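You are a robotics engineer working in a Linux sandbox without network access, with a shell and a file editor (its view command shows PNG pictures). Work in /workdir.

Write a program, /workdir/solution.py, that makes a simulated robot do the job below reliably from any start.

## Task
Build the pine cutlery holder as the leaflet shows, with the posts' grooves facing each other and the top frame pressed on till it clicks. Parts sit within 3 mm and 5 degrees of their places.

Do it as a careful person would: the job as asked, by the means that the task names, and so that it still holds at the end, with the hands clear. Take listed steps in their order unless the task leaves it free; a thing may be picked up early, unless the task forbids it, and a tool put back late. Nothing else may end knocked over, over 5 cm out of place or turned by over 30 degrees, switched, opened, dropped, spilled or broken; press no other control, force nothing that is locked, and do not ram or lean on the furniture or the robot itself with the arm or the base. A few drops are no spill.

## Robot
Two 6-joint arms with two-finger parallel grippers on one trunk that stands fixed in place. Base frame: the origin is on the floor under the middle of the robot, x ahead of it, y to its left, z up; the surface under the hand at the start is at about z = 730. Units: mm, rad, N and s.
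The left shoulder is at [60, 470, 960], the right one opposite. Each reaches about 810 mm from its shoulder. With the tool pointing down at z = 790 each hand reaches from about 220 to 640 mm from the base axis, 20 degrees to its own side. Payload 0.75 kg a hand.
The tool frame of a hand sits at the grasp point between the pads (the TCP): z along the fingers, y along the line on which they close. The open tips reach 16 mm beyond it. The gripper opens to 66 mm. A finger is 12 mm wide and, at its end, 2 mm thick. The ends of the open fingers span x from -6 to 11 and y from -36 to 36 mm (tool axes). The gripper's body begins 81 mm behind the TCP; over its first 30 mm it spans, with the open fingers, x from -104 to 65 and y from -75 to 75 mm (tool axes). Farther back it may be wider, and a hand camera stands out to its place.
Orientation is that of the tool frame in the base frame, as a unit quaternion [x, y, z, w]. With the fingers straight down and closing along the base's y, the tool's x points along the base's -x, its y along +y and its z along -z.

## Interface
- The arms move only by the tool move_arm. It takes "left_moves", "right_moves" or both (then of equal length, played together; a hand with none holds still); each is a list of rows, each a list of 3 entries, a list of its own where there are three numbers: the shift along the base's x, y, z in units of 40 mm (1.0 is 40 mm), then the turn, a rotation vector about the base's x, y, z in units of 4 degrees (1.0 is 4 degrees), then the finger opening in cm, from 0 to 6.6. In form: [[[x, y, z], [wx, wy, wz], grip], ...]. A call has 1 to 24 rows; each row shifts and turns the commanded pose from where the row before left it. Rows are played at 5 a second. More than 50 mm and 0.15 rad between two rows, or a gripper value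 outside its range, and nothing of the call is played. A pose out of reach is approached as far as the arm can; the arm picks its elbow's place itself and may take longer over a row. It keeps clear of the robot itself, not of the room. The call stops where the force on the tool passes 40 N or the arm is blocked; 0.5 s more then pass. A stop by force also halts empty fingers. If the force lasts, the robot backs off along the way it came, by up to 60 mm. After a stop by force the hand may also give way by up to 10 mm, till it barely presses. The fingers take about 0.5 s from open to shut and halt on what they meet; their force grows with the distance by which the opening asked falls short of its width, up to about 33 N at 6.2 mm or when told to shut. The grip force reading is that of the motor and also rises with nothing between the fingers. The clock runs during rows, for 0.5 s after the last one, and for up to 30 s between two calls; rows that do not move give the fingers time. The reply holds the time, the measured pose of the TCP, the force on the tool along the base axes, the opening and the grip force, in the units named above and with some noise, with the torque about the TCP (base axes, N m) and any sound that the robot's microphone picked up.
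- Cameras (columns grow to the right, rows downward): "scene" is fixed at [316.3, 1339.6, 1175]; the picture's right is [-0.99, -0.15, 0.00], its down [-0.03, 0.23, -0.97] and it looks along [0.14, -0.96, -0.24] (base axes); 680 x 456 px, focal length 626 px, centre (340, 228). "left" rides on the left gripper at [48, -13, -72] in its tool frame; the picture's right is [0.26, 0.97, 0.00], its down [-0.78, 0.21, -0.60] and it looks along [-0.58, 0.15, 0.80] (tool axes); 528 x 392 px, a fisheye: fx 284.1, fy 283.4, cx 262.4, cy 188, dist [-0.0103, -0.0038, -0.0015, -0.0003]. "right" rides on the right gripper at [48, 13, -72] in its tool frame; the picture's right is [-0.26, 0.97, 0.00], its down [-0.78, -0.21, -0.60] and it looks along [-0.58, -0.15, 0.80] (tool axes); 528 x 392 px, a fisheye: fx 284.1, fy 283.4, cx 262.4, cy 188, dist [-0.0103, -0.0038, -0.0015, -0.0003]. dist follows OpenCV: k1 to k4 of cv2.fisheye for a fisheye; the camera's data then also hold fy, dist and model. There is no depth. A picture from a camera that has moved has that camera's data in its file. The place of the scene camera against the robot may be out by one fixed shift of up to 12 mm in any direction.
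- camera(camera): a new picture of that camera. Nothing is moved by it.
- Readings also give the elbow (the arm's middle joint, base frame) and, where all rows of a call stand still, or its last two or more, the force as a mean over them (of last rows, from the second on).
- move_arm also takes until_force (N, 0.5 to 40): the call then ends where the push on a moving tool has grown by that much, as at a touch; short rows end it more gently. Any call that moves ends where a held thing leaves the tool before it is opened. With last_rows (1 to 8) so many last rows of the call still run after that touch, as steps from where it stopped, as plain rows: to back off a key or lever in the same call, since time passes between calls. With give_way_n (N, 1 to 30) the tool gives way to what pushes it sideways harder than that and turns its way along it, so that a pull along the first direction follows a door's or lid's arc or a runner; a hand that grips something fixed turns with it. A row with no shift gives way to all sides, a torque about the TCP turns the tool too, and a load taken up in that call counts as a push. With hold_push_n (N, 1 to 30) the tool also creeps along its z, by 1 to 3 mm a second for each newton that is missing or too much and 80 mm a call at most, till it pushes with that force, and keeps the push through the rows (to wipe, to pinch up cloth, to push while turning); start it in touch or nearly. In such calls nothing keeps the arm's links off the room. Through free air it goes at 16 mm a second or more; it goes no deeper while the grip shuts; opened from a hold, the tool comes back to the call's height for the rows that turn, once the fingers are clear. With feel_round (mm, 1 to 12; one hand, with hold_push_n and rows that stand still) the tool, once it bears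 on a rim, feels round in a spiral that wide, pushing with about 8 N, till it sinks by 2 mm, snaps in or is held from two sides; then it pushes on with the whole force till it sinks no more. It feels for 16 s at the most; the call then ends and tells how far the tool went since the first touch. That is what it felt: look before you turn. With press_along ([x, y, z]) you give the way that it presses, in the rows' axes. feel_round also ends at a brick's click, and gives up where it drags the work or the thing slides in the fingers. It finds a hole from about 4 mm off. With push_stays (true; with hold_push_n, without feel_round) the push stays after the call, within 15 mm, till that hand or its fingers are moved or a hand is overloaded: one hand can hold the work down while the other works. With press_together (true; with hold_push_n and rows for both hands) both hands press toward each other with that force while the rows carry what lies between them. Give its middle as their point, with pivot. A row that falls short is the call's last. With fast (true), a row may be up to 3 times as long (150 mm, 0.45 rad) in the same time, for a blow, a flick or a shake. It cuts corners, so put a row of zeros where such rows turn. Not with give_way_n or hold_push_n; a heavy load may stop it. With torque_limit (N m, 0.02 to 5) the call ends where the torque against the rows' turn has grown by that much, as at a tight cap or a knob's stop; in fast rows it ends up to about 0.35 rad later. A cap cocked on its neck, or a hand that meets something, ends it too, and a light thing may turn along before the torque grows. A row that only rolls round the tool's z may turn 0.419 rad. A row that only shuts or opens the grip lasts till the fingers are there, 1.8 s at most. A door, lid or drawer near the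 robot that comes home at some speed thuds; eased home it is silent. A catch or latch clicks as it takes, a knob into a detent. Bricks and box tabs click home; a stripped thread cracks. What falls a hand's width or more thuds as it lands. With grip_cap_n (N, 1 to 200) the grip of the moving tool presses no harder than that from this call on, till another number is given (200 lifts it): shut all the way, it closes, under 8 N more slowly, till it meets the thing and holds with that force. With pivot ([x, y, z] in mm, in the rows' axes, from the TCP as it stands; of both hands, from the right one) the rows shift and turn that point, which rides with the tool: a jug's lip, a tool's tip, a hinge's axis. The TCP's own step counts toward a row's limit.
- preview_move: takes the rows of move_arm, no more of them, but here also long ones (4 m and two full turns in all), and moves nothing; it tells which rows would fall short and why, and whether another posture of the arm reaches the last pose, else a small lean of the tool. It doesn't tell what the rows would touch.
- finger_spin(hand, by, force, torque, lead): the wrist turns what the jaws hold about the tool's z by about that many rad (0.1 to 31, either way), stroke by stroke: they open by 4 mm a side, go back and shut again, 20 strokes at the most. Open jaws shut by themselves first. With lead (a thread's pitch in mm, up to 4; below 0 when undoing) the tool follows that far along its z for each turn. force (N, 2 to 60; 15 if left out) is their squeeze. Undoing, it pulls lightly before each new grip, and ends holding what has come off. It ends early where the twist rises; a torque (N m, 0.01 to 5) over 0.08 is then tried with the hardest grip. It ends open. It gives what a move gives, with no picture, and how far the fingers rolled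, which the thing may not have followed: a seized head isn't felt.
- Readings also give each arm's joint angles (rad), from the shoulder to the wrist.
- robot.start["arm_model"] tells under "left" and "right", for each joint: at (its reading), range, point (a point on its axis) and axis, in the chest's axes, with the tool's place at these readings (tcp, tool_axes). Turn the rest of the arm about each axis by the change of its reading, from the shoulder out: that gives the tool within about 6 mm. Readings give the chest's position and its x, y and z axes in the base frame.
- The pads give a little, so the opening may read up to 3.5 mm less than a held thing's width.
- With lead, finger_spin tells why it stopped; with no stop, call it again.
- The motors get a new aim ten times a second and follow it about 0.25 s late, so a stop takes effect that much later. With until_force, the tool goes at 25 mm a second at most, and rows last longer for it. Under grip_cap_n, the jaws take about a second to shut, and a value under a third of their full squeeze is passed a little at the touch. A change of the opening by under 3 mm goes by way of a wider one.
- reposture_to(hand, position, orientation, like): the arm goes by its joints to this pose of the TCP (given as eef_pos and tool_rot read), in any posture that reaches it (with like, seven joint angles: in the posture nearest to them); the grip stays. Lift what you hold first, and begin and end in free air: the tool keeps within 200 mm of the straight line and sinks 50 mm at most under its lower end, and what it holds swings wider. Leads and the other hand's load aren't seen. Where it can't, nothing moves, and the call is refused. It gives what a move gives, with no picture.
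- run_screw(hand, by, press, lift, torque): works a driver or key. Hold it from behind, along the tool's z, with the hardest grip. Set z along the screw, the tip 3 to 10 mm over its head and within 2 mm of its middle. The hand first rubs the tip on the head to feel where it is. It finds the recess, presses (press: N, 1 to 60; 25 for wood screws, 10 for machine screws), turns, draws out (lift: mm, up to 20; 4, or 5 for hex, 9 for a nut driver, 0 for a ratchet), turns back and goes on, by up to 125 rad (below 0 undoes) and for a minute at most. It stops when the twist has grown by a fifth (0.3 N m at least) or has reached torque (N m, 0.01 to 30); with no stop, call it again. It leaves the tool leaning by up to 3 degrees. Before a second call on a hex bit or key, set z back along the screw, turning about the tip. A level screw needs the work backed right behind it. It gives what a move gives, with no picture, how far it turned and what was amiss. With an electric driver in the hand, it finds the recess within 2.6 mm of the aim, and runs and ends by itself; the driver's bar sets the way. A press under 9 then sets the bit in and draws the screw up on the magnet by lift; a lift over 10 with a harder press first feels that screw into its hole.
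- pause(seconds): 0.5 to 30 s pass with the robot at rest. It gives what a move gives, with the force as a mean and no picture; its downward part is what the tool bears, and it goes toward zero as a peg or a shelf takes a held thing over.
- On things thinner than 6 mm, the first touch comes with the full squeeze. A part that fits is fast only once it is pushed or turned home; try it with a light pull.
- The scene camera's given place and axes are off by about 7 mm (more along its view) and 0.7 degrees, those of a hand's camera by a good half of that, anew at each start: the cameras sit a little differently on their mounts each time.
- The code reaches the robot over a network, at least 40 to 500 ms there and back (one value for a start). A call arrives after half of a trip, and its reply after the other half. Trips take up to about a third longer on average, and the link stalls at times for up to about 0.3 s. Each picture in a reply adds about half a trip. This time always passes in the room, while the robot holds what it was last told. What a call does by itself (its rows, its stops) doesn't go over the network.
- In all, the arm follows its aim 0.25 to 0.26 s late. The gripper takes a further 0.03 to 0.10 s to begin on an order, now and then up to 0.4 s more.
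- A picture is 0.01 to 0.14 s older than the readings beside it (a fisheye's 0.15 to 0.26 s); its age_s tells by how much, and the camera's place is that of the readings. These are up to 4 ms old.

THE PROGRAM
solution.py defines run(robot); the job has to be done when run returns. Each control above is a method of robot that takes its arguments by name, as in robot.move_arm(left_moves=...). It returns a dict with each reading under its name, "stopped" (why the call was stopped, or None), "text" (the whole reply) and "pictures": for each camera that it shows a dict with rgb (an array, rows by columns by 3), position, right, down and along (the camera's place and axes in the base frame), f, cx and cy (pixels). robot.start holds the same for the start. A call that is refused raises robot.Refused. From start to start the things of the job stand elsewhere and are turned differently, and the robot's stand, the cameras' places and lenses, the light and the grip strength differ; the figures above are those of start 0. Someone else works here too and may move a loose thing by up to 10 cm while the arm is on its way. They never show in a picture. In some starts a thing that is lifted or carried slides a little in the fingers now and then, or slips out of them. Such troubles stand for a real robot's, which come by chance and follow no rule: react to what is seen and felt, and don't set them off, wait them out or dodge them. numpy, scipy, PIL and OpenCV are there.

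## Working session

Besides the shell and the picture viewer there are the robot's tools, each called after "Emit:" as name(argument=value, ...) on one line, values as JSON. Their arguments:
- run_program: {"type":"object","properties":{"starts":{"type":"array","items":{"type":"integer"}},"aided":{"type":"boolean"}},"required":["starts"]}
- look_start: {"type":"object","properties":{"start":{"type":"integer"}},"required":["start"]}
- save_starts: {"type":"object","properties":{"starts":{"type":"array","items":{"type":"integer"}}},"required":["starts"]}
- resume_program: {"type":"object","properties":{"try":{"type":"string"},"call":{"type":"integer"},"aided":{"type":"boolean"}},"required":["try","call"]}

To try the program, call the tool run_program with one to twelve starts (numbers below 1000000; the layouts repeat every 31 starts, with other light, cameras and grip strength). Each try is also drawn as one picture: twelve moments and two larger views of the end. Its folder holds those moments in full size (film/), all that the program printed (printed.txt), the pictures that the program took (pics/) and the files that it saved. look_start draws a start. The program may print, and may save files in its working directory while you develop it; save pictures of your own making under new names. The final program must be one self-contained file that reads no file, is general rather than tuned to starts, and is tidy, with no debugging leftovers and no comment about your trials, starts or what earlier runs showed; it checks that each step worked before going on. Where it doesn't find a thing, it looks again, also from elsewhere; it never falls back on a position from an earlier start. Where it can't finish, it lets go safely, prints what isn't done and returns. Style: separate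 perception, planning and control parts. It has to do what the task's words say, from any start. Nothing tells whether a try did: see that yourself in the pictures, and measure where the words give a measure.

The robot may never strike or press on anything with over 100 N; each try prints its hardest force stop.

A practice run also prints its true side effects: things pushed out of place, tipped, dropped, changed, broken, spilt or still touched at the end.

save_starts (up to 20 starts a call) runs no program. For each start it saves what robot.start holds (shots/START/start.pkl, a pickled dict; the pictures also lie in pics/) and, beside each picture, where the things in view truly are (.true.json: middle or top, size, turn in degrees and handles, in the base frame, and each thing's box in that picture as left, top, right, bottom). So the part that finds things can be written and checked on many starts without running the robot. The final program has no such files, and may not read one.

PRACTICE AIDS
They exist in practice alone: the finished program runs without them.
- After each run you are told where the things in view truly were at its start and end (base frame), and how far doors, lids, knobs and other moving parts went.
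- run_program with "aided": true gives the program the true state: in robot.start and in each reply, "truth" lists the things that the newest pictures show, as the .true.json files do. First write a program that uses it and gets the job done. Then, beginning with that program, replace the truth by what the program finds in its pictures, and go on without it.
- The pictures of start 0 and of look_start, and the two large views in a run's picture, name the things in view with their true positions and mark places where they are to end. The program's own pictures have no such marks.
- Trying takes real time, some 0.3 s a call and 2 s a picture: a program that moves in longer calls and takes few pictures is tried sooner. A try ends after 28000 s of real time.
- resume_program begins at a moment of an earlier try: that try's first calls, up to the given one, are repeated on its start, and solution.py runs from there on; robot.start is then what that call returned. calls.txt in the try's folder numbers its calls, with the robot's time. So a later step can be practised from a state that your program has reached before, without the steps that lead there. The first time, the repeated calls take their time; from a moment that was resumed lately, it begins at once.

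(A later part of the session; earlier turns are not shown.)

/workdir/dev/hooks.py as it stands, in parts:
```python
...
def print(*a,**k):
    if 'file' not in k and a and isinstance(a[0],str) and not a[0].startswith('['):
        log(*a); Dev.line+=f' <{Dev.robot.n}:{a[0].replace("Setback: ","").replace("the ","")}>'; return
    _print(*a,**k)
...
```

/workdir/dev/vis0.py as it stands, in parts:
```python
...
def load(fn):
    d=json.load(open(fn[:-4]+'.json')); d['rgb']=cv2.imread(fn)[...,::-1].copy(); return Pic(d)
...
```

```bash
cd /workdir; cat dev/src/e_control.py; cat dev/hooks.py dev/hook.py dev/resume.txt
```

```text
# ======================================================================================
# Control
# ======================================================================================

STIFFNESS = np.array([60, 240, 220, 45, 70, 12]) * 1e3      # N mm for each rad that a joint is pushed aside
FRICTION = np.array([4, 11, 7, 2, 1.5, 3.5]) * 1e-3         # rad by which a joint trails its aim
LEVERS = np.array([500, 500, 400, 280, 280, 230])           # about how many mm the hand moves for each rad
SLACK = 13.0                                                # mm of command that friction swallows between down and up
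NO_FORCE = np.zeros(3)


class Trouble(Exception):
    """A step went wrong in a way that may be put right by trying anew."""


def sag(side, joints):
    """How far the arm's weight turns each joint from its aim."""
    tool, axes, _ = arm_chain(side, joints)
    hand = axes @ np.cross(tool[:3, 2], -Z)
    fore, upper = np.sin(joints[1] + joints[2]), np.sin(joints[1] + .197)
    return 1e-3 * np.array([0, 17 * upper + 10 * fore, 8 * fore + 4 * hand[2], 6 * hand[3], 8 * hand[4], 0])


def command_for(side, joints, way=0.0, force=NO_FORCE):
    """The command that holds the soft joints at these readings, as they move that way and the fingertips push."""
    tool, axes, points = arm_chain(side, joints)
    give = np.cross(axes, carry(tool, 16 * Z) - points) @ force / STIFFNESS
    return tool_at(side, joints + FRICTION * way - sag(side, joints) + give)


class Hands:
    """Moves the arms by poses as they truly are, and takes their pictures.

    The robot takes steps of its command and never tells the command itself, so that is kept here and
    set right by where the arms come to rest.
    """

    def __init__(self, robot, scene):
        self.robot, self.scene, self.reply = robot, scene, robot.start
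        self.command = {side: command_for(side, scene.joints[side]) for side in SIDES}
        self.grip, self.white = dict.fromkeys(SIDES, 66.0), dict.fromkeys(SIDES)
        self.clicks = 0

    def call(self, name, **arguments):
        self.reply = getattr(self.robot, name)(**arguments)
        self.scene.joints = {side: read_joints(self.reply, side) for side in SIDES}
        self.clicks += 'snap' in self.reply['text'] or 'click' in self.reply['text']

    def picture(self, side):
        picture = Picture(self.robot.camera(camera=side)['pictures'][side], self.reply, side, self.white[side])
        self.white[side] = picture.white
        self.scene.take_in(picture)
        return picture

    def width(self, side):
        return self.reply[side + '_grip_width']

    def upthrust(self, side):
        return self.reply[side + '_contact_force'][2]

    def readings_for(self, side, tool):
        return joints_for(side, tool) - self.scene.offsets[side]

    # ---- rows

    def rows_to(self, side, target):
        """The rows of move_arm that take the command to a pose."""
        command = self.command[side]
        shift, spin = target[:3, 3] - command[:3, 3], turn_vector(target[:3, :3] @ command[:3, :3].T)
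        count = int(1 + max(np.linalg.norm(shift) / 48, np.linalg.norm(spin) / .145))
        shift, spin = np.round(shift / count / 40, 3), np.round(spin / count / (4 * DEG), 3)
        self.command[side] = pose(command[:3, 3] + 40 * count * shift, turn(4 * DEG * count * spin) @ command[:3, :3])
        return [[shift.tolist(), spin.tolist(), self.grip[side] / 10]] * count

    def play(self, side, *legs):
        """Plays lists of commands, in as few calls as will not break a list in two."""
        batches = [[]]
        for leg in legs:
            rows = [row for target in leg for row in self.rows_to(side, target)]
            if batches[-1] and len(batches[-1]) + len(rows) > 24:
                batches.append([])
            batches[-1] += rows
        for rows in [batch[start:start + 24] for batch in batches for start in range(0, len(batch), 24)]:
            self.call('move_arm', **{side + '_moves': rows})
            if self.reply['stopped'] or 'out of reach' in self.reply['text']:
                self.command[side] = tool_at(side, self.scene.joints[side])
                raise Trouble(f"the {side} arm's move ended early: {self.reply['stopped'] or 'out of reach'}")

    def set_grip(self, side, opening):
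        self.grip[side] = opening
        self.play(side, [self.command[side]])

    # ---- moves through the air

    def reposture(self, side, tool):
        """A move by the robot's own planner, after which the command is known for certain."""
        joints = self.readings_for(side, tool)
        command = command_for(side, joints)
        self.call('reposture_to', hand=side, position=command[:3, 3].tolist(), like=np.insert(joints, 2, 0).tolist(),
                  orientation=Rotation.from_matrix(command[:3, :3]).as_quat().tolist())
        self.command[side] = command

    def paced(self, side, tools, speed):
        """Readings along a way through the poses that starts and ends softly, by about so many mm a row."""
        joints = np.array([self.readings_for(side, tool) for tool in tools])
        marks = np.r_[0, np.cumsum(np.abs(np.diff(joints, axis=0) * LEVERS).max(1) + 1e-6)]
        stations = (1 - np.cos(np.linspace(0, np.pi, int(2.9 + marks[-1] / speed))[1:])) / 2 * marks[-1]
        return np.array([np.interp(stations, marks, column) for column in joints.T]).T

    def follow(self, side, *legs, force=NO_FORCE, learn=.7):
        """Takes the joints along lists of readings, leading each in the way that it has to go."""
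        commands, last, way = [], self.scene.joints[side], np.zeros(6)
        for leg in legs:
            commands.append([])
            for joints in leg:
                moving = np.abs(joints - last) * LEVERS > .6
                way, last = np.where(moving, np.sign(joints - last), way), np.where(moving, joints, last)
                commands[-1].append(command_for(side, joints, way, force))
        commands[-1] += 2 * commands[-1][-1:] + [command_for(side, joints, .3 * way, force)]
        self.play(side, *commands)
        missed = learn * np.abs(way) * (self.scene.joints[side] - joints)
        self.command[side] = self.command[side] @ invert(tool_at(side, joints)) @ tool_at(side, joints + missed)

    def glide(self, side, tool, speed=15.0, **options):
        start = self.scene.pose(side)
        self.follow(side, self.paced(side, [blend(start, tool, share) for share in np.linspace(0, 1, 6)], speed), **options)

    def hang(self, side):
        """How far below the TCP the fingers or what they hold may reach."""
        return max([25.0] + [self.scene.pose(side)[2, 3] - carry(self.scene.pose(body), body.shape.skin)[:, 2].min()
                             for body in self.scene.bodies() if body.parent == side])

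    def rise(self, side):
        tool = self.scene.pose(side)
        self.follow(side, self.paced(side, self.way_up(side, tool), 8))

    def way_up(self, side, tool):
        """Poses from this one up to where the hand and its load pass over all that stands on the table."""
        return [lifted(side, tool, height) for height in np.linspace(0, max(0, TRAVEL_Z + self.hang(side) - tool[2, 3]), 6)]

    def travel(self, side, tool):
        up, down = self.way_up(side, self.scene.pose(side)), self.way_up(side, tool)
        legs = [leg for leg in (up, [up[-1], down[-1]], down[::-1]) if leg[0] is up[-1] or leg[0][2, 3] != leg[-1][2, 3]]
        self.follow(side, *[self.paced(side, leg, 28) for leg in legs])

    # ---- moves in touch

    def approach(self, side, target):
        """The commands by which a dab comes to its target: aside, above, there."""
        top = raised(target, DAB_LIFT)
        run_up = about_z(bearing(side, target[:3, 3])) @ (-14, -10, 0)
        return pose(top[:3, 3] + run_up, about_z(1.2 * DEG) @ top[:3, :3]), top, target

    def dab_command(self, side, tool):
        """The command with which a dab should end at this pose."""
        joints, lead = self.readings_for(side, tool), np.zeros(6)
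        for step in np.diff(joints_for(side, np.array(2 * self.approach(side, tool_at(side, joints)))), axis=0):
            lead = np.clip(lead + step, -FRICTION, FRICTION)
        return command_for(side, joints, lead / FRICTION)

    def dab(self, side, target):
        """Goes up, swings out and in again, and comes straight down to a command.

        Friction then acts alike each time, so that the miss of one dab corrects the next.
        """
        aside, top, _ = self.approach(side, target)
        up = raised(self.command[side], top[2, 3] - self.command[side][2, 3])
        self.play(side, [up, up, aside, aside, top, top, top] + [blend(top, target, share) for share in (.4, .75, 1)])

    def shift_height(self, side, change, speed=4.0, aside=0.0):
        """Moves the command straight up or down, or a little aslant."""
        shares = np.linspace(0, 1, int(2 + abs(change) / speed))[1:]
        self.play(side, [pose(share * (change * Z + aside)) @ self.command[side] for share in shares])


# dev instrumentation: logging, overlays, checkpoints
import os, traceback
_print=print
def print(*a,**k):
    if 'file' not in k and a and isinstance(a[0],str) and not a[0].startswith('['):
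        log(*a); Dev.line+=f' <{Dev.robot.n}:{a[0].replace("Setback: ","").replace("the ","")}>'; return
    _print(*a,**k)
def extra(o): return [l[:150] for l in o['text'].split('\n') if l.strip() and not l.startswith(('left_','right_','time','chest','left joints','right joints')) and 'stops so far' not in l]
class Dev: idx=[]; amounts=[]; dz=''; line=''; ims=[]; sheets=0; robot=None; job=None; quiet=open('detail.txt','w')
def log(*a): print(f"[{Dev.robot.n} t{Dev.job.hands.reply['time']:.0f}]",*a,file=Dev.quiet,flush=True)
def say(*a): log(*a); print(f"[{Dev.robot.n} t{Dev.job.hands.reply['time']:.0f}]",*a)
def f6(v): return ' '.join(f'{x:.2f}' for x in np.r_[v[:3],v[3:]/DEG])
def flush_ims(force=False):
    if len(Dev.ims)>=12 or (force and Dev.ims): sheet(Dev.ims,4,f'ov{Dev.sheets:02d}.jpg'); Dev.sheets+=1; Dev.ims=[]
def hook(cls,name,after=None,before=None):
    f=getattr(cls,name)
    def g(self,*a,**k):
        if before: before(self,*a,**k)
        r=f(self,*a,**k)
        if after: after(self,r,*a,**k)
        return r
    setattr(cls,name,g)
def sup(S,p,b): r,e,t=S.support(p,b); return f'{b.name}:{r}/{e:.2f}/{t:.2f}'
def shoot(j,text):
    Dev.ims.append(draw(j.scene,Dev.pic,1,text=f'{Dev.robot.n} {text}')); Dev.idx.append(Dev.robot.n); flush_ims()
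hook(Hands,'picture',lambda h,r,side:setattr(Dev,'pic',r))
hook(Scene,'let_move',lambda S,r,b,a:Dev.amounts.append(f'{b.name[0]}{a:.0f}'))
def took(): a=','.join(Dev.amounts); Dev.amounts=[]; return a
def a_inspect(j,r,side,body):
    who=sys._getframe(2).f_code.co_name; shoot(j,who); log('look',who,f'ov{Dev.sheets}',r,sup(j.scene,Dev.pic,body),sup(j.scene,Dev.pic,body.root()),took(),*([f'proud {offset(j.kit.slots[body],body.local)[2]:.1f}'] if who=='release' else []))
hook(Job,'inspect',a_inspect)
def hook_always(cls,name,after,before=None):
    f=getattr(cls,name)
    def g(self,*a,**k):
        if before: before(self,*a,**k)
        try: return f(self,*a,**k)
        finally: after(self,*a,**k)
    setattr(cls,name,g)
def a_hold(j,t,picture=None):
    if picture is None: shoot(j,'hold'); log('look pick held',f6(offset(PADS,t.part.local@t.grasp@PADS)),sup(j.scene,Dev.pic,t.part),took())
hook_always(Job,'check_hold',a_hold)
def a_locate(S,r,p,body,*a,**k):
    log('locate',body.name,r,*([f6(offset(pose(),S.pose(body))),sup(S,p,body)] if r else [])); shoot(Dev.job,f'locate {body.name} {r}')
hook(Scene,'locate',a_locate)
def a_watch(j,t,*a,**k):
    o=j.hands.reply; r=Dev.pic; shoot(j,'watch')
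    log(' ',sys._getframe(2).f_code.co_name,Dev.dz,f'h {j.height(t):.1f}','seen',f6(j.miss(t)),'| read',Dev.read,'| held',f6(offset(pose(8*Z),t.part.local@t.grasp@pose(8*Z))),'| F',np.round(o[t.side+'_contact_force']),f'{j.scene.merit(r,[t.part]):.2f} {j.scene.merit(r,j.scene.family(j.kit.base)):.2f}',took())
hook_always(Job,'watch',a_watch,lambda j,t,*a,**k:setattr(Dev,'read',' '.join(f'{x:.1f}' for x in j.miss(t)[:3])))
fb=lambda b:f'({b[0,3]:.0f},{b[1,3]:.0f},{yaw_of(b)/DEG:.0f})'
def b_push(j,push,side,tools): checkpoint(j); b=j.kit.base.local; Dev.line+=f' P{side[0]}{lean_of(tools[0])}'; log('== push',side,lean_of(tools[0]),'at',push.point[:2],fb(b),'->',fb(b@push.motion[-1]))
hook(Job,'push_base',None,b_push)
def b_slide(j,t,way): b_fit(j,t); Dev.line+=f' [S{t.side[0]}{lean_of(t.grasp)}{t.place.name[0]}]'; log('== slide',fb(way[0]),'->',fb(way[-1]))
hook(Job,'slide_base',lambda j,r,t,way:log('slid to',fb(j.kit.base.local),'final',f6(offset(t.slot,t.part.local))),b_slide)
def b_fit(j,t): checkpoint(j); Dev.t=t; Dev.dz=''; Dev.dabs=Dev.tries=0; log('==',t.place.name,t.side,t.part.name,'lean',lean_of(t.grasp),'at',t.grasp[:3,3].round(),'slot',t.slot[:2,3],f'cost {t.cost:.1f}')
def a_fit(j,r,t): Dev.line+='' if abs(h:=Dev.pitch)<6 else f' ~{h:.0f}'; Dev.line+=f' {t.place.name[0]}{t.side[0]}{lean_of(t.grasp)}:{Dev.dabs}'+(f'b{Dev.tries}' if Dev.tries else ''); log('fitted',t.place.name,'dabs',Dev.dabs,'blocked',Dev.tries,'final',f6(offset(t.slot,t.part.local)),sup(j.scene,Dev.pic,t.part))
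hook(Job,'fit_part',a_fit,b_fit)
hook(Job,'release',lambda j,r,t:setattr(Dev,'line',Dev.line+(f' proud{r:.0f}' if r>2.5 else '')),lambda j,t:setattr(Dev,'pitch',offset(PADS,t.part.local@t.grasp@PADS)[4]/DEG))
hook(Hands,'dab',lambda *a:(setattr(Dev,'dabs',Dev.dabs+1),setattr(Dev,'dz',''),log('  dab',f6(Dev.job.miss(Dev.t)))))
hook(Aim,'blocked_at',lambda *a:(setattr(Dev,'tries',Dev.tries+1),log('   blocked',a[2])))
hook(Hands,'shift_height',lambda h,r,side,c,*a,**k:setattr(Dev,'dz',f'dz {c:.1f}'))
hook(Hands,'set_grip',lambda h,r,side,o: o==0 and log('shut',h.width(side),h.reply[side+'_grasp_force']))
PLACES=sum(LEAFLET,[])
def checkpoint(j):
    if j.held: return
    S=j.scene; nm=lambda p:p.name if isinstance(p,Body) else p
    pickle.dump(dict(nodes=[(nm(n.parent),n.local,n.known) for n in S.nodes],S={k:v for k,v in vars(S).items() if k in('joints','joints_seen','offsets','covariance')},
        H={k:v for k,v in vars(j.hands).items() if k not in('robot','scene','reply')},filled={PLACES.index(p):b.name for p,b in j.kit.filled.items()},
        P={k:v for k,v in vars(j.planner).items() if k not in('kit','scene')},J={k:v for k,v in vars(j).items() if k not in('scene','hands','kit','planner','held')},time=j.hands.reply['time'],n=Dev.robot.n),open(f'cp{Dev.robot.n}.pkl','wb'))
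def load_checkpoint(j,fn):
    d=pickle.load(open(fn,'rb')); S=j.scene; B={n.name:n for n in S.nodes}
    for n,(p,l,k) in zip(S.nodes,d['nodes']): n.parent,n.local,n.known=B.get(p,p),l,k
    vars(S).update(d['S']); vars(j.hands).update(d['H']); vars(j).update(d['J']); j.kit.filled={PLACES[i]:B[n] for i,n in d['filled'].items()}
    for b in j.kit.racks:
        if b.parent in j.kit.boards: j.kit.shelve(b)
    for p,b in j.kit.filled.items(): j.kit.settle(p,min(p.slots,key=lambda own:np.abs(own-b.local)[:3,:3].sum()),b)
    j.planner=Planner(j.kit); vars(j.planner).update(d['P']); return d
class Spy2(Spy):
    def __getattr__(self,name):
        f=getattr(self.r,name)
        def g(**a):
            o=f(**a); self.n+=1; self.log.append((name,a,{k:v for k,v in o.items() if k!='pictures'}))
            if name!='camera' and (extra(o) or o['stopped']): log('   !',o['stopped'] or '',extra(o)); Dev.line+=' !'+';'.join(e.replace('heard: ','')[:50] for e in extra(o))
            return o
        return g
def run(robot):
    Dev.robot=robot=Spy2(robot); robot.log=[]; Dev.job=j=Job(robot); t=time.time()
    try:
        if robot.start['time']>1:
            d=load_checkpoint(j,open('/workdir/dev/resume.txt').read().strip()); robot.n=d['n']; say('resumed',d['time'])
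        globals().get('experiment',Job.build)(j)
    except Exception: say(traceback.format_exc()[-900:])
    finally: flush_ims(True); robot.dump(); pickle.dump(Dev.idx,open('ovidx.pkl','wb')); say(Dev.line,f'| cpu {time.process_time():.0f}s')
exec(open('/workdir/dev/tools.py').read())
exec(open('/workdir/dev/hooks.py').read())
/workdir/runs/022_start20/cp366.pkl
```

```bash
cd /workdir; cat dev/src/f_job.py
```

```text
# ======================================================================================
# The job
# ======================================================================================

PARKED = {side: hand_pose((250, 470 * SIGN[side], 1080)) for side in SIDES}
OUTLOOKS = [(400, 270), (300, 180), (500, 180), (300, 400), (500, 400), (400, -270)]
ALL_ROUND, HALF_ROUND = np.arange(-180, 180, 10) * DEG, np.arange(-90, 90, 10) * DEG
MOST_SETBACKS = 14


class Job:
    def __init__(self, robot):
        self.scene = Scene({side: read_joints(robot.start, side) for side in SIDES})
        self.hands, self.kit = Hands(robot, self.scene), Kit(self.scene)
        self.planner, self.out, self.held = None, set(SIDES), None

    # ---- looking

    def inspect(self, side, body):
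        """Fits a thing that is not in a hand to a new picture. Tells whether that shows it; None if it cannot."""
        picture = self.hands.picture(side)
        self.scene.track(picture, body.root(), (0, 6, 25), body)
        return self.scene.shows(picture, body)

    def use(self, side):
        """Gets the other arm out of this one's way."""
        if OTHER[side] in self.out:
            self.hands.travel(OTHER[side], PARKED[OTHER[side]])
        self.out = {side}

    def view(self, side, point, swing, distance):
        """A picture of a point from above, to which nothing is fitted yet."""
        self.use(side)
        self.hands.travel(side, view_of(side, point, swing, distance, self.hands.hang(side)))
        if not (self.held and self.held.side == side):
            self.hands.set_grip(side, 66)
        return self.hands.picture(side)

    def search(self, body, centre, radius, yaws, side=None):
        """Finds a thing near a point, looking from several sides if need be."""
        first, last_seen = side or nearer_side(centre), body.local
        for side, swing, farther in ((first, 0, 0), (first, 35, 40), (first, -35, 40), (OTHER[first], 0, 40), (first, 0, 120)):
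            self.scene.forget(body)
            picture = self.view(side, centre, swing * DEG, 200 + radius + body.shape.size + farther)
            self.scene.fit(picture, [member for board in self.kit.boards for member in self.scene.family(board)])
            if self.scene.locate(picture, body, centre, radius, yaws):
                return picture
        self.scene.put(body, None, last_seen, spread(5, .2, .1, 3))
        raise Trouble(f'the {body.name} was not found')

    def find_board(self, board, sign):
        self.scene.forget(board)
        for x, y in OUTLOOKS:
            centre = np.array([x, sign * y, TABLE_Z])
            side = nearer_side(centre)
            picture = self.view(side, centre, -bearing(side, centre), 480)
            if self.scene.fit_mount(picture) and self.scene.locate(picture, board, centre, 180, ALL_ROUND):
                return self.search(board, board.local[:3, 3], 108, yaw_of(board.local) + HALF_ROUND[7:12])
        raise Trouble(f'the {board.name} was not found')

    def survey(self):
        kit = self.kit
        for side in sorted(SIDES, key=lambda side: -SIGN[side] * self.scene.pose(side)[1, 3]):
            self.hands.reposture(side, PARKED[side])
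        self.out = set()
        self.find_board(kit.boards[1], -1)
        self.search(kit.frame, carry(kit.boards[1].local, np.array([80, 20, BOARD_THICKNESS])), 120, HALF_ROUND)
        self.find_board(kit.boards[0], 1)
        self.search(kit.base, np.mean([board.local[:3, 3] for board in kit.boards], axis=0) + 20 * X, 130, HALF_ROUND)
        self.planner = Planner(kit)

    def take_stock(self):
        """Finds all loose things anew, near where they were last seen."""
        for body in (*self.kit.boards, self.kit.frame, self.kit.base):
            if body.parent is None:
                self.search(body, body.local[:3, 3], 120, yaw_of(body.local) + HALF_ROUND)

    # ---- bringing the base within reach

    def push_base(self, push, side, tools):
        base, hands = self.kit.base, self.hands
        planned = self.scene.pose(base)
        self.use(side)
        hands.set_grip(side, 0)
        hands.travel(side, raised(tools[0], 40))
        if self.inspect(side, base) is False:
            raise Trouble('the base is not where it was')
        tools = self.scene.pose(base) @ invert(planned) @ tools
        hands.glide(side, tools[0], 8)
        way = tools[-1][:3, 3] - tools[0][:3, 3]
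        hands.follow(side, hands.paced(side, tools, 6), force=way / np.linalg.norm(way), learn=0)
        hands.glide(side, pose(-8 * way / np.linalg.norm(way) + 4 * Z) @ self.scene.pose(side), learn=0)
        expected = self.scene.pose(base) @ push.motion[-1]
        self.search(base, expected[:3, 3], 54, yaw_of(expected) + HALF_ROUND[5:14], side)

    def slide_base(self, handle, way):
        """Slides the base along a way by one of its parts, then sets that part straight in its fit again."""
        side, base, hands, scene = handle.side, self.kit.base, self.hands, self.scene
        self.pick(handle, 3)
        hold = invert(scene.pose(base)) @ scene.pose(side)
        way = way @ [blend(invert(way[0]) @ scene.pose(base), pose(), share) for share in np.linspace(0, 1, len(way))]
        hands.follow(side, hands.paced(side, way @ hold, 8), learn=0)
        moved = scene.pose(side) @ invert(hold)
        scene.put(base, None, upright(*moved[:2, 3], base.local[2, 3], yaw_of(moved)), spread(1.5, .3, .1, .5))
        scene.let_swing(base, handle.slot[:3, 3], 6 * DEG if handle.part.shape is POST else 1.5 * DEG)
        self.watch(handle, give=4)
        for _ in range(4):
            if np.abs(self.miss(handle)[3:]).max() < 1.2 * DEG:
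                break
            hands.glide(side, self.tool_for(handle, 4), 5, learn=0)
            self.watch(handle, give=4)
        self.seat(handle)

    # ---- taking a part to its place

    def pick(self, transfer, lift):
        side, part, hands, scene = transfer.side, transfer.part, self.hands, self.scene
        grasp = lambda: scene.pose(part) @ transfer.grasp
        self.use(side)
        hands.grip[side] = opening_for(transfer.width)
        hands.travel(side, lifted(side, grasp(), 60))
        if not self.inspect(side, part):
            raise Trouble(f'the {transfer.place.name} is not where it was')
        for attempt in range(4):
            hands.glide(side, grasp(), 9)
            self.inspect(side, part)
            if np.abs(offset(grasp(), scene.pose(side)) / (2.5, 1.2, 3, DEG, 2 * DEG, DEG)).max() < 1:
                break
        hands.set_grip(side, 0)
        if not -3.8 < hands.width(side) - transfer.width < 2.5:
            raise Trouble(f'the fingers shut to {hands.width(side)} mm on the {transfer.place.name}')
        self.held = transfer
        self.kit.unsettle(part)
        scene.grip(part, side, transfer.grasp)
        hands.glide(side, raised(scene.pose(side), lift), 5, learn=0)
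        self.check_hold(transfer)

    def miss(self, transfer):
        """The part's shift and turn from its seat."""
        return offset(self.kit.seat(transfer.place, transfer.slot), self.scene.pose(transfer.part))

    def height(self, transfer):
        """How high the highest of the part's mates is above its seat."""
        return carry(nudge(self.miss(transfer)), transfer.place.mates)[:, 2].max()

    def tool_for(self, transfer, height, aim=(0, 0, 0)):
        """The tool's pose that has the held part so high above its seat, off by x, y and yaw."""
        return self.kit.seat(transfer.place, transfer.slot) @ upright(aim[0], aim[1], height, aim[2]) @ invert(transfer.part.local)

    def watch(self, transfer, give=1.0):
        """Looks at the held part and the holder, which may have given way since the last look."""
        picture = self.hands.picture(transfer.side)
        shaded = transfer.part.shape is FRAME and self.height(transfer) < 25
        merit = self.scene.track(picture, self.kit.base, (.3 * give,) if shaded else (1.3 * give, 10, 25))
        self.check_hold(transfer, picture)
        if not shaded and merit is not None and merit < .42:
            raise Trouble('the base is not where it should be')
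        return picture

    def check_hold(self, transfer, picture=None):
        """Fits the held part to a picture; to a new one with more doubt, as after lifting it."""
        amounts = (0, 10, 35) if picture else (4, 12, 35)
        merit = self.scene.track(picture or self.hands.picture(transfer.side), transfer.part, amounts, origin=invert(transfer.grasp))
        if merit is not None and merit < .35:
            raise Trouble(f'the {transfer.place.name} is not in the fingers as it should be')

    def carry_over(self, transfer):
        """Brings the part over its place. The frame would hide the holder, so it stops short first for a look."""
        side, place = transfer.side, transfer.place
        above = lambda: lifted(side, self.tool_for(transfer, place.hover), 22)
        short, give = pose(110 * above()[:3, 0] * (1, 1, 0)) @ above(), 4
        self.use(side)
        if transfer.part.shape is FRAME and reaches(side, short) and self.planner.in_room(short[None], 66.0):
            self.hands.travel(side, short)
            self.watch(transfer, give)
            give = 1
        self.hands.travel(side, above())
        self.watch(transfer, give)
        self.hands.glide(side, self.tool_for(transfer, place.hover + 2), 6)
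        self.watch(transfer)

    def corrected(self, transfer, command, tool, aim):
        """A dab's command, changed by what the part missed its aim by when the tool came to that pose.

        Small misses are partly chance and count less. Tilts too small for the arm are left out.
        """
        height = offset(self.kit.seat(transfer.place, transfer.slot), tool @ transfer.part.local)[2]
        goal = self.tool_for(transfer, height, aim)
        foot, wanted = (carry(frame, transfer.part.local[:3, 3]) for frame in (tool, goal))
        spin = turn_vector(goal[:3, :3] @ tool[:3, :3].T)
        spin *= np.clip(np.abs(spin) / DEG, .5, 1) * (np.abs(spin) > (.7 * DEG, .7 * DEG, 0))
        shift = np.clip(np.linalg.norm(wanted - foot) / 3, .5, .9) * (wanted - foot) - np.cross(spin, foot - tool[:3, 3])
        return pose(command[:3, 3] + shift, turn(spin) @ command[:3, :3])

    def lower(self, transfer, aim, tolerance):
        """Lowers the part by small steps for as long as it keeps to its aim and nothing holds it up.

        Returns whether it went in, and the tool's pose when it last hung free.
        """
        mouth, lag = transfer.place.mouth, 0.0
        free, tried = self.scene.pose(transfer.side), self.miss(transfer)[[0, 1, 5]]
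        while (above := self.height(transfer) - mouth) > -3.5:
            if lag > 1.9:
                aim.blocked_at(tried)
                return False, free
            if above > .7 and lag < 1:
                free, tried = self.scene.pose(transfer.side), self.miss(transfer)[[0, 1, 5]]
                if aim.worst(tried - aim.point) > tolerance + .12 * max(above - 3, 0):
                    return False, free
            step = np.clip(above - 2.5, 2, 9)
            self.hands.shift_height(transfer.side, -step)
            self.watch(transfer)
            lag = max(0, lag + min(step, 2) - (above + mouth - self.height(transfer)) - .2)
        return True, free

    def enter(self, transfer):
        """Lines the part up over the mouth of its fit and lowers it gently, anew till it goes in."""
        side, place, hands, aim = transfer.side, transfer.place, self.hands, Aim(transfer.place)
        command, misses = hands.dab_command(side, self.tool_for(transfer, place.hover)), 0
        for _ in range(45):
            hands.dab(side, command)
            if not misses:
                self.watch(transfer)
            height, blocked = self.miss(transfer)[2], aim.blocked
            entered, free = self.lower(transfer, aim, .7 + .04 * misses)
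            if entered:
                return
            misses = misses + 1 if aim.blocked == blocked else 0
            command = self.corrected(transfer, raised(command, .4 * (place.hover - height)), free, aim.point)
        raise Trouble(f'the {place.name} did not go in')

    def push_home(self, transfer):
        """Pushes the part down its fit, keeping it on its line, till it bears on something; the frame till it clicks."""
        side, hands = transfer.side, self.hands
        free, pressed, stride = hands.upthrust(side), 0.0, 8
        silent = lambda: transfer.part.shape is FRAME and not hands.clicks
        while pressed < 11 + 12 * silent() and (pressed < 1.5 or hands.upthrust(side) - free < 6 + 12 * silent()):
            height, (x, y, *_) = self.height(transfer), self.miss(transfer)
            step = min(stride, max(height, 0) + 3.5)
            aside = self.kit.seat(transfer.place, transfer.slot)[:3, :3] @ np.clip((-.7 * x, -.7 * y, 0), -1.5, 1.5)
            hands.shift_height(side, -step, aside=aside * (height > 8))
            self.watch(transfer, give=2)
            sank = height - self.height(transfer)
            pressed = pressed + step - sank if sank < .4 * step or height - sank < 1 else 0.0
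            free, stride = min(free, hands.upthrust(side)), 4 if pressed else min(stride + 6, 20)
        if self.miss(transfer)[2] > (4 if transfer.part.shape is POST else 30) or silent():
            raise Trouble(f'the {transfer.place.name} stuck on its way down')
        hands.shift_height(side, min(pressed, 8) + SLACK / 2, 8)

    def release(self, transfer):
        """Lets the part go and looks at it. Returns how high it stands above its seat."""
        side, part, scene = transfer.side, transfer.part, self.scene
        proud = max(self.miss(transfer)[2], 0)
        self.hands.set_grip(side, opening_for(transfer.width))
        self.held = None
        self.kit.settle(transfer.place, transfer.slot, part, proud)
        self.hands.glide(side, lifted(side, scene.pose(side), 55), 10, learn=0)
        scene.loosen(self.kit.base, spread(1, 0, 0, .7))
        if self.inspect(side, part) is False:
            raise Trouble(f'the {transfer.place.name} does not stand in its place')
        proud = offset(transfer.slot, part.local)[2]
        self.kit.settle(transfer.place, transfer.slot, part, proud * (proud > 2.5))
        return proud

    def seat(self, transfer):
        """Pushes the part home and lets it go; takes it anew if it then stands proud."""
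        for _ in range(3):
            self.push_home(transfer)
            if self.release(transfer) < 2.5 or transfer.part.shape is FRAME:
                return
            self.pick(transfer, 0)
        raise Trouble(f'the {transfer.place.name} does not go right down')

    def fit_part(self, transfer):
        if not self.held:
            self.pick(transfer, GRASPS[transfer.part.shape].lift_out)
        self.carry_over(transfer)
        self.hands.clicks = 0
        self.enter(transfer)
        self.seat(transfer)

    # ---- the whole

    def advance(self):
        """Fits the next part, after moving the base if that makes it much easier."""
        planner = self.planner
        for _ in range(0 if self.held else 8):
            if not self.kit.filled and (push := planner.plan_push()):
                self.push_base(*push)
            elif self.kit.filled and (slide := planner.plan_slide()):
                self.slide_base(*slide)
            else:
                break
        transfer = self.held or planner.plan_transfer()
        if not transfer:
            planner.shun()
            raise Trouble(f'no arm can fit the {self.kit.steps_left()[0][0].name}')
        self.fit_part(transfer)

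    def recover(self):
        """Takes the hands out of the work and looks at everything anew."""
        hands, lost = self.hands, None
        if self.held and hands.width(self.held.side) < self.held.width - 3.8:
            lost, self.held = self.held.part, None
            if lost.shape is FRAME:
                self.scene.put(lost, None, upright(*self.scene.pose(lost)[:2, 3], TABLE_Z + 6, yaw_of(self.scene.pose(lost))), np.ones(6))
            else:
                self.kit.shelve(lost)
        for side in self.out:
            if not (self.held and self.held.side == side) and hands.grip[side] == 0 and hands.width(side) > 1.5:
                hands.set_grip(side, opening_for(hands.width(side)))
            hands.rise(side)
        self.take_stock()

    def build(self):
        for setbacks in range(MOST_SETBACKS):
            try:
                if not self.planner:
                    self.survey()
                elif setbacks:
                    self.recover()
                while self.kit.steps_left():
                    self.advance()
                break
            except Trouble as trouble:
                print(f'Setback: {trouble}.')
        for side in self.out:
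            self.hands.travel(side, PARKED[side])


def run(robot):
    Job(robot).build()
```

```bash
cd /workdir; for d in runs/026_*; do echo $d; tail -n 2 $d/printed.txt | cut -c1-900; done; cat dev/enters.py
```

```text
runs/026_start160
[556 t1004]  cl20:1 [Sr0c] cl10:1 cl15:3 cr15:10 wl15:1 wl25:23b1 er0:12 er-5:10 dr-5:1 !snap tr0:3 | cpu 88s
runs/026_start161
[561 t787]  Pr30 Pr20 cl0:1 [Sr0c] cl0:5 cl10:2 cr15:1 wl5:9b1 wl20:13b1 er5:2 er-5:5 dr-5:3 !snap tr0:2 | cpu 91s
runs/026_start162
[537 t803]  Pl20 Pr20 Pr10 cl0:2 cl10:10 cl0:1 cl15:11 wl0:4 wl0:2 er-5:1 [Sr0e] er0:5 dr-5:8 !snap tr0:1 | cpu 97s
runs/026_start163
[1936 t3193]  Pr0 <25:base is not where it was.> Pr20 Pr20 Pl10 Pr20 <119:corner post stuck on its way down.> <255:corner post did not go in.> <417:corner post did not go in.> <576:corner post did not go in.> <757:corner post did not go in.> <939:corner post did not go in.> <1119:corner post did not go in.> <1274:corner post did not go in.> cl45:43b9 [Sl45c] cl0:6 cl5:2 cl20:6 wl5:5 wl10:5 er0:3 [Sr0w] er0:5 dr5:1 !snap tr5:2 | cpu 276s
runs/026_start168
[1379 t2218]  Pr10 cl5:5 [Sr5c] cl0:6 cl15:3 cr25:7 ~7 wl5:13 <476:wide panel did not go in.> <607:wide panel did not go in.> <664:wide panel stuck on its way down.> <829:wide panel did not go in.> <969:wide panel did not go in.> <1116:wide panel did not go in.> proud8 wl25:1 er5:4 er-5:3 dr-5:8 !snap tr0:2 | cpu 207s
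runs/026_start169
[691 t996]  Pl30 Pl20 cl5:8 cl0:16b1 cl0:9 cl15:2 wl0:13 [Sl0w] wl5:8 er5:10b2 el25:10 dr-15:13b1 !snap tr15:3 | cpu 110s
runs/026_start171
[1110 t1871]  Pr20 <25:base is not where it was.> Pr0 Pr10 cl0:2 cl15:9 cr20:3 [Sr0c] cl5:2 [Sr0c] [Sr0c] proud3 wl5:26b2 <413:no arm can fit wide panel.> [Sr5w] [Sr0w] [Sr0w] <489:no arm can fit wide panel.> [Sr0w] <527:no arm can fit wide panel.> [Sr0w] [Sr0w] <585:no arm can fit wide panel.> [Sr0w] [Sr0w] <645:no arm can fit wide panel.> [Sr0w] <684:no arm can fit wide panel.> [Sr0w] [Sr0w] <739:no arm can fit wide panel.> [Sr0w] [Sr0w] [Sr0w] <813:no arm can fit wide panel.> [Sr0w] <853:no arm can fit wide panel.> [Sr0w] [Sr0w] [Sr0w] [Sr0w] <956:no arm can fit wide panel.> [Sr0w] <991:no arm can fit wide panel.> [Sr0w] [Sr0w] <1053:no arm can fit wide panel.> [Sr0w] [Sr0w] <1107:no arm can fit wide panel.> | cpu 212s
runs/026_start172
[764 t1106]  Pl20 Pl10 Pl10 Pl20 Pl20 Pl10 Pl20 cl35:9b1 [Sr30c] cl0:4 cl10:6 cl0:4 wl0:3 wl5:5 [Sl0w] [Sl0w] [Sl0w] [Sl0w] er30:12b2 [Sl0w] er-15:6 dr-30:2 !snap tr25:7b4 | cpu 129s
runs/026_start174
[854 t1630]  Pl10 Pl10 cl0:2 cl0:5 cl15:5 cl20:1 wl0:7 <373:wide panel did not go in.> ~19 wl0:2 !right hand out of reach, approached as far as the  <481:right arm's move ended early: out of reach.> <502:end panel is not in fingers as it should be.> <522:end panel is not in fingers as it should be.> <542:end panel is not in fingers as it should be.> <562:end panel is not in fingers as it should be.> <583:end panel is not in fingers as it should be.> <603:end panel is not in fingers as it should be.> <623:end panel is not in fingers as it should be.> <647:end panel is not in fingers as it should be.> <700:base is not where it should be.> <732:base is not where it should be.> <780:base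 is not where it should be.> <851:base is not where it should be.> | cpu 155s
runs/026_start176
[1004 t1649]  Pr0 Pr0 Pr30 Pr30 cl35:4 [Sr0c] cl10:4 [Sr-5c] cl15:6 cr30:2 <450:wide panel did not go in.> <587:wide panel did not go in.> ~8 wl30:8 [Sr0c] ~18 wl25:19 er0:4 [Sr0e] er5:10 dr0:6 !snap tr0:3 | cpu 161s
runs/026_start178
[635 t969]  Pr10 Pr-10 cl5:8 cl0:11 cl0:1 cl15:28b4 wl0:33b2 wl5:8 er-5:4 er5:8 dr0:2 !snap tr0:1 | cpu 98s
runs/026_start179
[759 t1352]  <162:corner post did not go in.> ~-6 cl45:13b1 [Sr15c] cl5:3 cl0:6 cl20:7 wl5:4 wl25:12 [Sr0w] er0:1 er25:11 dr5:6 !snap tr5:5 | cpu 105s
"""python dev/enters.py run from to: compact view of the dabs"""
import sys,re
run='/workdir/runs/'+sys.argv[1].replace('_','_start'); a,b=int(sys.argv[2]),int(sys.argv[3]); s=''
for l in open(run+'/detail.txt'):
    n=int(l[1:].split()[0]) if l[0]=='[' else 0
    if not a<=n<=b: continue
    if m:=re.search(r' dab (.*)',l):
        v=list(map(float,m[1].split())); s+=f'\n{n} {v[0]:5.1f} {v[1]:5.1f} {v[5]:4.1f} p{v[4]:4.1f} h{v[2]:.0f}'
    elif m:=re.search(r'(lower|push_home|enter) .*h (\S+) seen (.*?) \|.*F \[(.*?)\] (\S+) (\S+)',l):
        v=list(map(float,m[3].split())); s+=f' {dict(lower=">",push_home=">>",enter="=")[m[1]]} h{m[2]} {v[0]:.1f} {v[1]:.1f} {v[5]:.1f} F{float(m[4].split()[2]):.0f}'
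    elif 'blocked' in l and 'fitted' not in l: s+=' B'
    elif '==' in l or 'Setback' in l: s+='\n'+l.strip()[:110]
print(s)
```

```bash
cd /workdir; python - <<'EOF'
import sys; sys.path.insert(0,'dev')
import pickle,glob
d=pickle.load(open(sorted(glob.glob('shots/*/start.pkl'))[0],'rb'))
for j in d['arm_model']['left']['joints'] if 'joints' in d['arm_model']['left'] else d['arm_model']['left'].items(): print(j)
EOF
grep -n "out of reach" runs/02[56]_*/detail.txt | cut -c1-260
```

```text
('at', [0.49515, 0.01309, 0.0, 1.73556, -0.00087, 1.41319, 0.49288])
('range', [[-3.05433, 3.05433], [-1.81514, 1.22173], [0.0, 0.0], [0.03491, 3.10669], [-3.05433, 3.05433], [-1.8326, 2.19911], [-3.05433, 3.05433]])
('point', [[60.0, 470.0, -48.0], [60.0, 470.0, 0.0], [60.0, 470.0, 0.0], [115.9, 439.8, 299.2], [289.1, 346.3, 263.8], [375.7, 299.5, 246.1], [373.8, 300.6, 141.4]])
('axis', [[0.0, 0.0, -1.0], [0.4752, 0.8799, 0.0], [0.0, 0.0, 0.0], [0.4752, 0.8799, 0.0], [-0.866, 0.4677, 0.177], [0.4754, 0.8798, 0.0009], [0.0175, -0.0105, 0.9998]])
('slides', [False, False, False, False, False, False, False])
('tcp', [372.2, 301.6, 46.4])
('tool_axes', [[-0.9999, 0.0017, 0.0167], [0.0018, 0.9999, 0.0104], [-0.0167, 0.0105, -0.9998]])
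runs/026_start174/detail.txt:285:[481 t797]    !  ["right hand out of reach, approached as far as the arm can: row 1 (row 1: the arm can't take that pose from this posture; short by 0.0 mm and 0.052 rad"]
runs/026_start174/detail.txt:286:[481 t799] Setback: the right arm's move ended early: out of reach.
runs/026_start174/detail.txt:451:[854 t1630]  Pl10 Pl10 cl0:2 cl0:5 cl15:5 cl20:1 wl0:7 <373:wide panel did not go in.> ~19 wl0:2 !right hand out of reach, approached as far as the  <481:right arm's move ended early: out of reach.> <502:end panel is not in fin
```

```bash
cd /workdir; sed -n 262,290p runs/026_start174/detail.txt | cut -c1-250; python - <<'EOF'
import pickle
L=pickle.load(open('runs/026_start174/log.pkl','rb'))
for n in range(468,484):
    name,a,o=L[n-1]
    if name!='camera': print(n,name,a.get('right_moves',[None])[0],len(a.get('right_moves',[])),o['right_joint angles'],o['right_contact_force'],o['right_torque'])
print(L[480][2]['text'])
EOF
```

```text
[443 t749]   dab -0.07 -1.37 102.92 -0.02 0.04 0.04
[444 t752]   dab 0.56 -1.11 102.14 -0.22 0.16 0.07
[446 t754]   lower dz -9.0 h 93.2 seen -0.82 -1.28 93.06 -0.16 0.18 -0.23 | read -0.6 -1.3 92.8 | held 0.32 -0.29 0.39 -0.04 -0.14 -0.08 | F [0. 1. 2.] 0.92 0.76 b1,p0
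[447 t757]   dab 0.55 1.32 100.89 -0.20 -0.06 -0.15
[448 t760]   dab 0.36 -1.87 98.80 -0.22 -0.18 -0.05
[449 t762]   dab -0.52 -0.22 101.09 -0.08 0.20 0.23
[451 t764]   lower dz -9.0 h 92.1 seen -0.75 -0.37 92.01 -0.09 0.12 0.35 | read -0.7 -0.1 92.0 | held 0.31 -0.29 0.40 -0.05 -0.14 -0.08 | F [1. 1. 3.] 0.97 0.76 b1,p0
[453 t765]   lower dz -2.0 h 86.4 seen 0.18 -0.31 86.27 0.01 -0.33 0.53 | read 0.8 -0.4 86.8 | held 0.30 -0.29 0.41 -0.05 -0.15 -0.09 | F [2. 2. 2.] 0.95 0.74 b1,p0
[455 t767]   lower dz -2.0 h 85.9 seen 0.08 -0.34 85.74 0.12 -0.29 0.40 | read -0.0 -0.1 85.9 | held 0.29 -0.27 0.42 -0.04 -0.15 -0.10 | F [-0. -1.  2.] 0.96 0.74 b1,p0
[457 t769]   lower dz -2.0 h 85.4 seen -1.06 -0.37 85.29 0.05 -0.20 0.05 | read -1.3 -0.4 85.5 | held 0.29 -0.28 0.43 -0.03 -0.15 -0.10 | F [0. 1. 2.] 0.96 0.76 b1,p0
[457 t769]    blocked [-0.75 -0.37  0.01]
[458 t772]   dab 0.58 -0.45 100.32 -0.26 -0.31 -0.13
[459 t772]   enter  h 100.6 seen -0.02 -0.01 100.40 -0.31 -0.34 -0.55 | read 0.6 -0.4 100.3 | held 0.31 -0.28 0.45 -0.04 -0.10 -0.09 | F [0. 1. 4.] 0.95 0.73 b1,p0
[461 t774]   lower dz -9.0 h 90.2 seen -0.66 -0.08 90.01 -0.34 -0.41 -0.32 | read -0.4 0.4 90.6 | held 0.29 -0.27 0.46 -0.05 -0.12 -0.11 | F [1. 2. 2.] 0.96 0.74 b1,p0
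[463 t776]   lower dz -2.0 h 87.4 seen -0.51 -0.21 87.09 -0.44 -0.62 -0.22 | read 0.2 -0.2 87.4 | held 0.28 -0.27 0.46 -0.05 -0.14 -0.12 | F [2. 3. 3.] 0.95 0.71 b1,p0
[465 t777]   lower dz -2.0 h 84.5 seen -0.89 -0.33 84.02 -0.41 -0.88 -0.30 | read -0.6 -0.4 84.4 | held 0.29 -0.27 0.45 -0.03 -0.12 -0.11 | F [-1. -2.  1.] 0.97 0.76 b1,p0
[467 t779]   push_home dz -8.0 h 77.9 seen -0.76 -0.27 77.52 -0.49 -0.78 0.00 | read -0.7 0.0 77.6 | held 0.29 -0.27 0.44 -0.04 -0.13 -0.12 | F [1. 2. 3.] 0.97 0.75 b3,p0
[469 t781]   push_home dz -14.0 h 68.5 seen -0.61 -0.22 68.46 -0.40 -0.05 -0.12 | read -2.4 0.2 68.5 | held 0.27 -0.27 0.44 0.02 -0.18 -0.14 | F [2. 1. 4.] 0.96 0.73 b3,p0
[471 t784]   push_home dz -20.0 h 57.3 seen -3.10 0.03 56.63 -0.18 1.24 0.16 | read -4.7 0.7 57.3 | held 0.16 -0.19 0.44 0.28 -0.36 -0.12 | F [0. 1. 9.] 0.97 0.60 b3,b10,b25,p0
[473 t787]   push_home dz -20.0 h 42.5 seen -2.62 0.23 41.35 0.44 2.22 0.15 | read -3.2 1.1 39.5 | held 0.02 -0.12 0.39 0.55 -0.56 0.02 | F [2. 1. 9.] 0.91 0.65 b3,b10,b25,p0
[475 t790]   push_home dz -20.0 h 18.6 seen -1.08 1.11 17.52 0.80 1.96 0.36 | read 0.2 2.1 17.1 | held 0.03 -0.18 0.25 0.58 -0.58 0.14 | F [2. 1. 6.] 0.88 0.66 b3,b10,b25,p0,p10
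[477 t793]   push_home dz -20.0 h 2.7 seen -2.51 1.11 1.43 0.73 2.48 -0.30 | read -2.7 0.6 2.0 | held 0.01 -0.24 0.09 0.47 -0.52 0.11 | F [ 2.  2. 10.] 0.38 0.76 b3,p0
[479 t794]   push_home dz -6.2 h 1.8 seen -5.16 0.78 0.22 0.73 3.02 -0.65 | read -5.3 1.5 0.2 | held 0.04 -0.23 0.02 0.39 -0.46 0.08 | F [-0. -1. 12.] 0.21 0.68 b3,b10,b25,p0
[481 t797]    !  ["right hand out of reach, approached as far as the arm can: row 1 (row 1: the arm can't take that pose from this posture; short by 0.0 mm and 0.052 rad"]
[481 t799] Setback: the right arm's move ended early: out of reach.
[488 t815] locate post board True 498.44 365.34 729.67 -0.05 0.03 -92.99 post board:90/0.92/1.00
[491 t823] locate panel board True 487.61 -185.11 730.22 -0.06 0.05 -88.98 panel board:64/0.96/0.88
[493 t827] locate top frame True 431.02 -240.25 737.31 0.27 1.10 7.99 top frame:88/0.83/0.82
[497 t837] locate base True 452.26 65.68 729.90 -0.03 0.15 -34.33 base:70/0.65/0.89
468 move_arm [[-0.001, -0.003, -0.088], [0.0, 0.0, 0.0], 0.0] 4 [1.042, 0.843, 0.0, 0.894, -0.061, 0.84, 0.096] [1.5, 0.8, 3.9] [-0.05, -0.01, 0.01]
470 move_arm [[-0.0, -0.002, -0.083], [0.0, 0.0, 0.0], 0.0] 6 [1.04, 0.848, 0.0, 0.927, -0.065, 0.782, 0.103] [0.4, 1.1, 8.6] [-0.05, -0.05, -0.08]
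472 move_arm [[-0.003, -0.005, -0.083], [0.0, 0.0, 0.0], 0.0] 6 [1.038, 0.86, 0.0, 0.965, -0.068, 0.724, 0.11] [2.0, 0.8, 8.7] [-0.05, 0.0, -0.13]
474 move_arm [[-0.004, -0.005, -0.083], [0.0, 0.0, 0.0], 0.0] 6 [1.038, 0.885, 0.0, 1.002, -0.08, 0.672, 0.129] [2.1, 0.9, 6.5] [0.0, 0.05, -0.22]
476 move_arm [[-0.004, -0.001, -0.083], [0.0, 0.0, 0.0], 0.0] 6 [1.04, 0.906, 0.0, 1.019, -0.087, 0.623, 0.134] [1.8, 1.9, 10.1] [-0.24, 0.22, -0.09]
478 move_arm [[0.0, 0.0, -0.078], [0.0, 0.0, 0.0], 0.0] 2 [1.04, 0.909, 0.0, 1.019, -0.089, 0.607, 0.136] [-0.4, -0.8, 11.7] [-0.17, 0.16, -0.06]
480 move_arm [[0.0, 0.0, 0.148], [0.0, 0.0, 0.0], 0.0] 2 [1.04, 0.909, 0.0, 1.016, -0.089, 0.618, 0.136] [1.1, 1.8, 2.8] [0.23, -0.13, -0.02]
481 move_arm [[0.0, 0.0, 0.0], [0.0, 0.0, 0.0], np.float64(2.8)] 1 [1.04, 0.909, 0.0, 1.016, -0.082, 0.625, 0.136] [-1.7, -2.1, -0.1] [0.08, -0.02, -0.03]
482 move_arm [[0.091, 0.155, 0.746], [0.594, -0.353, 0.003], np.float64(2.8)] 17 [1.047, 0.757, 0.0, 0.909, -0.08, 0.848, 0.129] [4.3, 10.3, -0.3] [-0.15, 0.03, -0.02]
483 move_arm [[-0.101, 0.058, 0.02], [0.139, -0.085, 0.083], np.float64(2.8)] 2 [1.051, 0.74, 0.0, 0.922, -0.094, 0.833, 0.138] [8.2, 12.7, 0.4] [-0.11, 0.1, 0.07]
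time: 798.6
left_eef_pos: [256.9, 467.3, 1071.7]
left_tool_rot: [0.005, 0.999, -0.007, 0.039]
left_contact_force: [0.6, -0.1, -0.5]
left_mean force: [0.1, 0.07, 0.14]
left_torque: [0.02, 0.01, 0.01]
left_grip_width: 27.7
left_grasp_force: 0.1
left_joint angles: [-0.002, -0.588, 0.0, 2.065, 0.016, 1.587, -0.01]
left_elbow: [-56.8, 467.1, 1244.3]
right_eef_pos: [405.9, 100.0, 828.2]
right_tool_rot: [-0.44, 0.849, 0.135, 0.262]
right_contact_force: [-1.7, -2.1, -0.1]
right_mean force: [-1.59, -2.11, -0.25]
right_torque: [0.08, -0.02, -0.03]
right_grip_width: 27.9
right_grasp_force: 0.1
right_joint angles: [1.04, 0.909, 0.0, 1.016, -0.082, 0.625, 0.136]
right_elbow: [196.8, -235.4, 1099.6]
right hand out of reach, approached as far as the arm can: row 1 (row 1: the arm can't take that pose from this posture; short by 0.0 mm and 0.052 rad)
right joints allow a turn about the tool's z of: [2.793, -3.142]
chest position: [-0.2, 0.0, 960.2]
chest axes: [[1.0, 0.0, 0.0], [0.0, 1.0, 0.0], [0.0, 0.0, 1.0]]
```

```bash
cd /workdir; grep -l feel_round dev/*.py dev/src_024/* runs/*/calls.txt | head; python dev/enters.py 026_163 90 255 | cut -c1-230
```

```text
dev/x2.py

102  -1.3   0.7 -0.1 p 0.1 h20 = h20.2 -1.2 -1.3 0.4 F2
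104  -0.6  -0.3  0.1 p 0.1 h20 > h15.4 -0.3 -1.5 0.5 F3
107   0.6   0.5  0.2 p 0.2 h19 > h15.9 0.6 -0.4 0.7 F3 > h10.9 1.1 -2.7 0.8 F2 > h10.6 0.5 -3.0 1.0 F2 > h9.0 0.4 -4.1 1.4 F3 >> h6.8 -1.9 -4.0 1.1 F7 >> h7.0 -3.2 -3.9 1.2 F9
[119 t256] Setback: the corner post stuck on its way down.
[147 t333] == corner post left part 3 lean 45 at [-1.  0. 87.] slot [62. 37.] cost 5.1
155  -0.2   0.1 -0.0 p 0.1 h19 = h19.1 -0.2 0.1 -0.0 F3 > h13.6 0.2 -1.1 0.1 F3 > h12.2 -0.2 -1.4 0.3 F3 > h12.2 -0.8 -1.2 0.3 F4 B
163   0.4  -0.8  0.2 p-0.1 h17 = h16.8 0.3 -0.8 0.2 F3
165   0.1   1.8 -0.3 p-0.0 h18
166   0.3  -0.3 -0.1 p-0.0 h19 > h15.2 0.6 -0.9 0.0 F3
169  -0.3  -0.6 -0.0 p-0.1 h19 > h15.7 -0.4 -1.2 -0.1 F3
172   0.1   1.4 -0.4 p-0.0 h18
173  -1.1  -0.5  0.0 p-0.0 h18
174   2.3  -1.5 -0.1 p-0.4 h14
175  -0.6  -0.5 -0.1 p-0.4 h16 > h17.3 -1.7 -0.6 0.6 F2 B
178  -1.5   1.1 -0.5 p 0.2 h21 = h21.0 -1.4 1.1 -0.5 F3
180   2.6  -4.0 -0.2 p-0.8 h14
181  -2.0   2.8 -0.4 p 0.5 h21
182  -0.8   2.4 -0.4 p 0.8 h20
183   0.6   0.1 -0.4 p 0.0 h18 > h15.7 0.7 -0.4 -0.2 F2 > h12.7 1.2 -1.3 -0.2 F2 > h12.2 0.4 -1.2 -0.2 F3 > h12.2 -0.2 -1.3 -0.3 F6 B
192   1.0  -1.1 -0.3 p-0.0 h17 = h17.0 0.9 -1.2 -0.3 F2
194   1.8  -1.6 -0.4 p-0.8 h16
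195  -1.6   0.7 -0.2 p 0.4 h19
196  -0.9   1.8 -0.4 p 0.5 h20
197  -0.5   0.6 -0.3 p 0.7 h19 > h15.1 0.3 -0.5 -0.1 F2
200   0.2  -0.4 -0.2 p 0.5 h19 > h15.1 0.1 -0.7 -0.1 F2
203   0.8  -0.7  0.0 p 0.4 h18 > h14.1 1.1 -1.0 -0.1 F3
206  -0.6   1.8 -0.6 p 0.7 h18
207  -0.8  -0.2 -0.2 p 0.2 h17
208   0.3  -0.9  0.1 p 0.1 h16
209   0.1   0.7 -0.5 p 0.1 h19 > h15.1 0.7 -0.5 -0.0 F3 > h12.4 1.2 -0.7 0.0 F4 > h12.3 0.4 -1.1 0.0 F4 > h12.3 -0.3 -1.0 0.2 F5 B
218   1.3  -0.3  0.7 p-0.1 h17 = h16.7 1.2 -0.3 0.8 F2
220   0.0   0.0  0.7 p 0.1 h19 > h14.5 0.6 -0.2 0.7 F2
223  -0.3   0.2  0.8 p-0.3 h18 > h16.4 -0.8 -0.3 1.1 F3
226  -0.1  -1.8  1.3 p 0.1 h17
227   1.7   1.3  0.8 p-0.2 h16
228  -0.1   2.9  0.8 p 0.1 h21
229   0.2  -0.7  0.8 p-0.1 h17
230  -0.9   0.4  0.8 p 0.0 h19 > h13.7 -0.4 -0.3 1.0 F3
233  -1.1   0.0  0.9 p 0.1 h20 > h15.4 -0.9 -0.5 1.0 F3
236  -0.2   0.4  1.4 p 0.2 h17 > h13.9 0.3 -0.2 1.4 F2 > h12.5 0.1 -0.1 1.4 F3 > h12.4 -0.5 -0.6 1.5 F4 B
243   1.3   0.1 -0.8 p-0.6 h16 = h15.9 1.3 -0.6 -0.7 F3
245   0.7  -1.3 -0.6 p-0.6 h15
246  -0.6   2.2 -0.7 p-0.1 h21
247   0.1  -0.1 -0.4 p-0.5 h15
248  -1.4   1.7 -0.5 p-0.2 h19
249   0.6   2.2 -0.7 p-0.0 h19
250   0.0   0.2 -0.4 p-0.3 h17 > h14.0 0.7 -0.7 -0.2 F2
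253   1.3  -0.5 -0.6 p-0.8 h15
254  -2.5   0.8 -0.4 p 0.8 h21
255  -0.2   2.3 -0.6 p-0.1 h21
[255 t520] Setback: the corner post did not go in.
```

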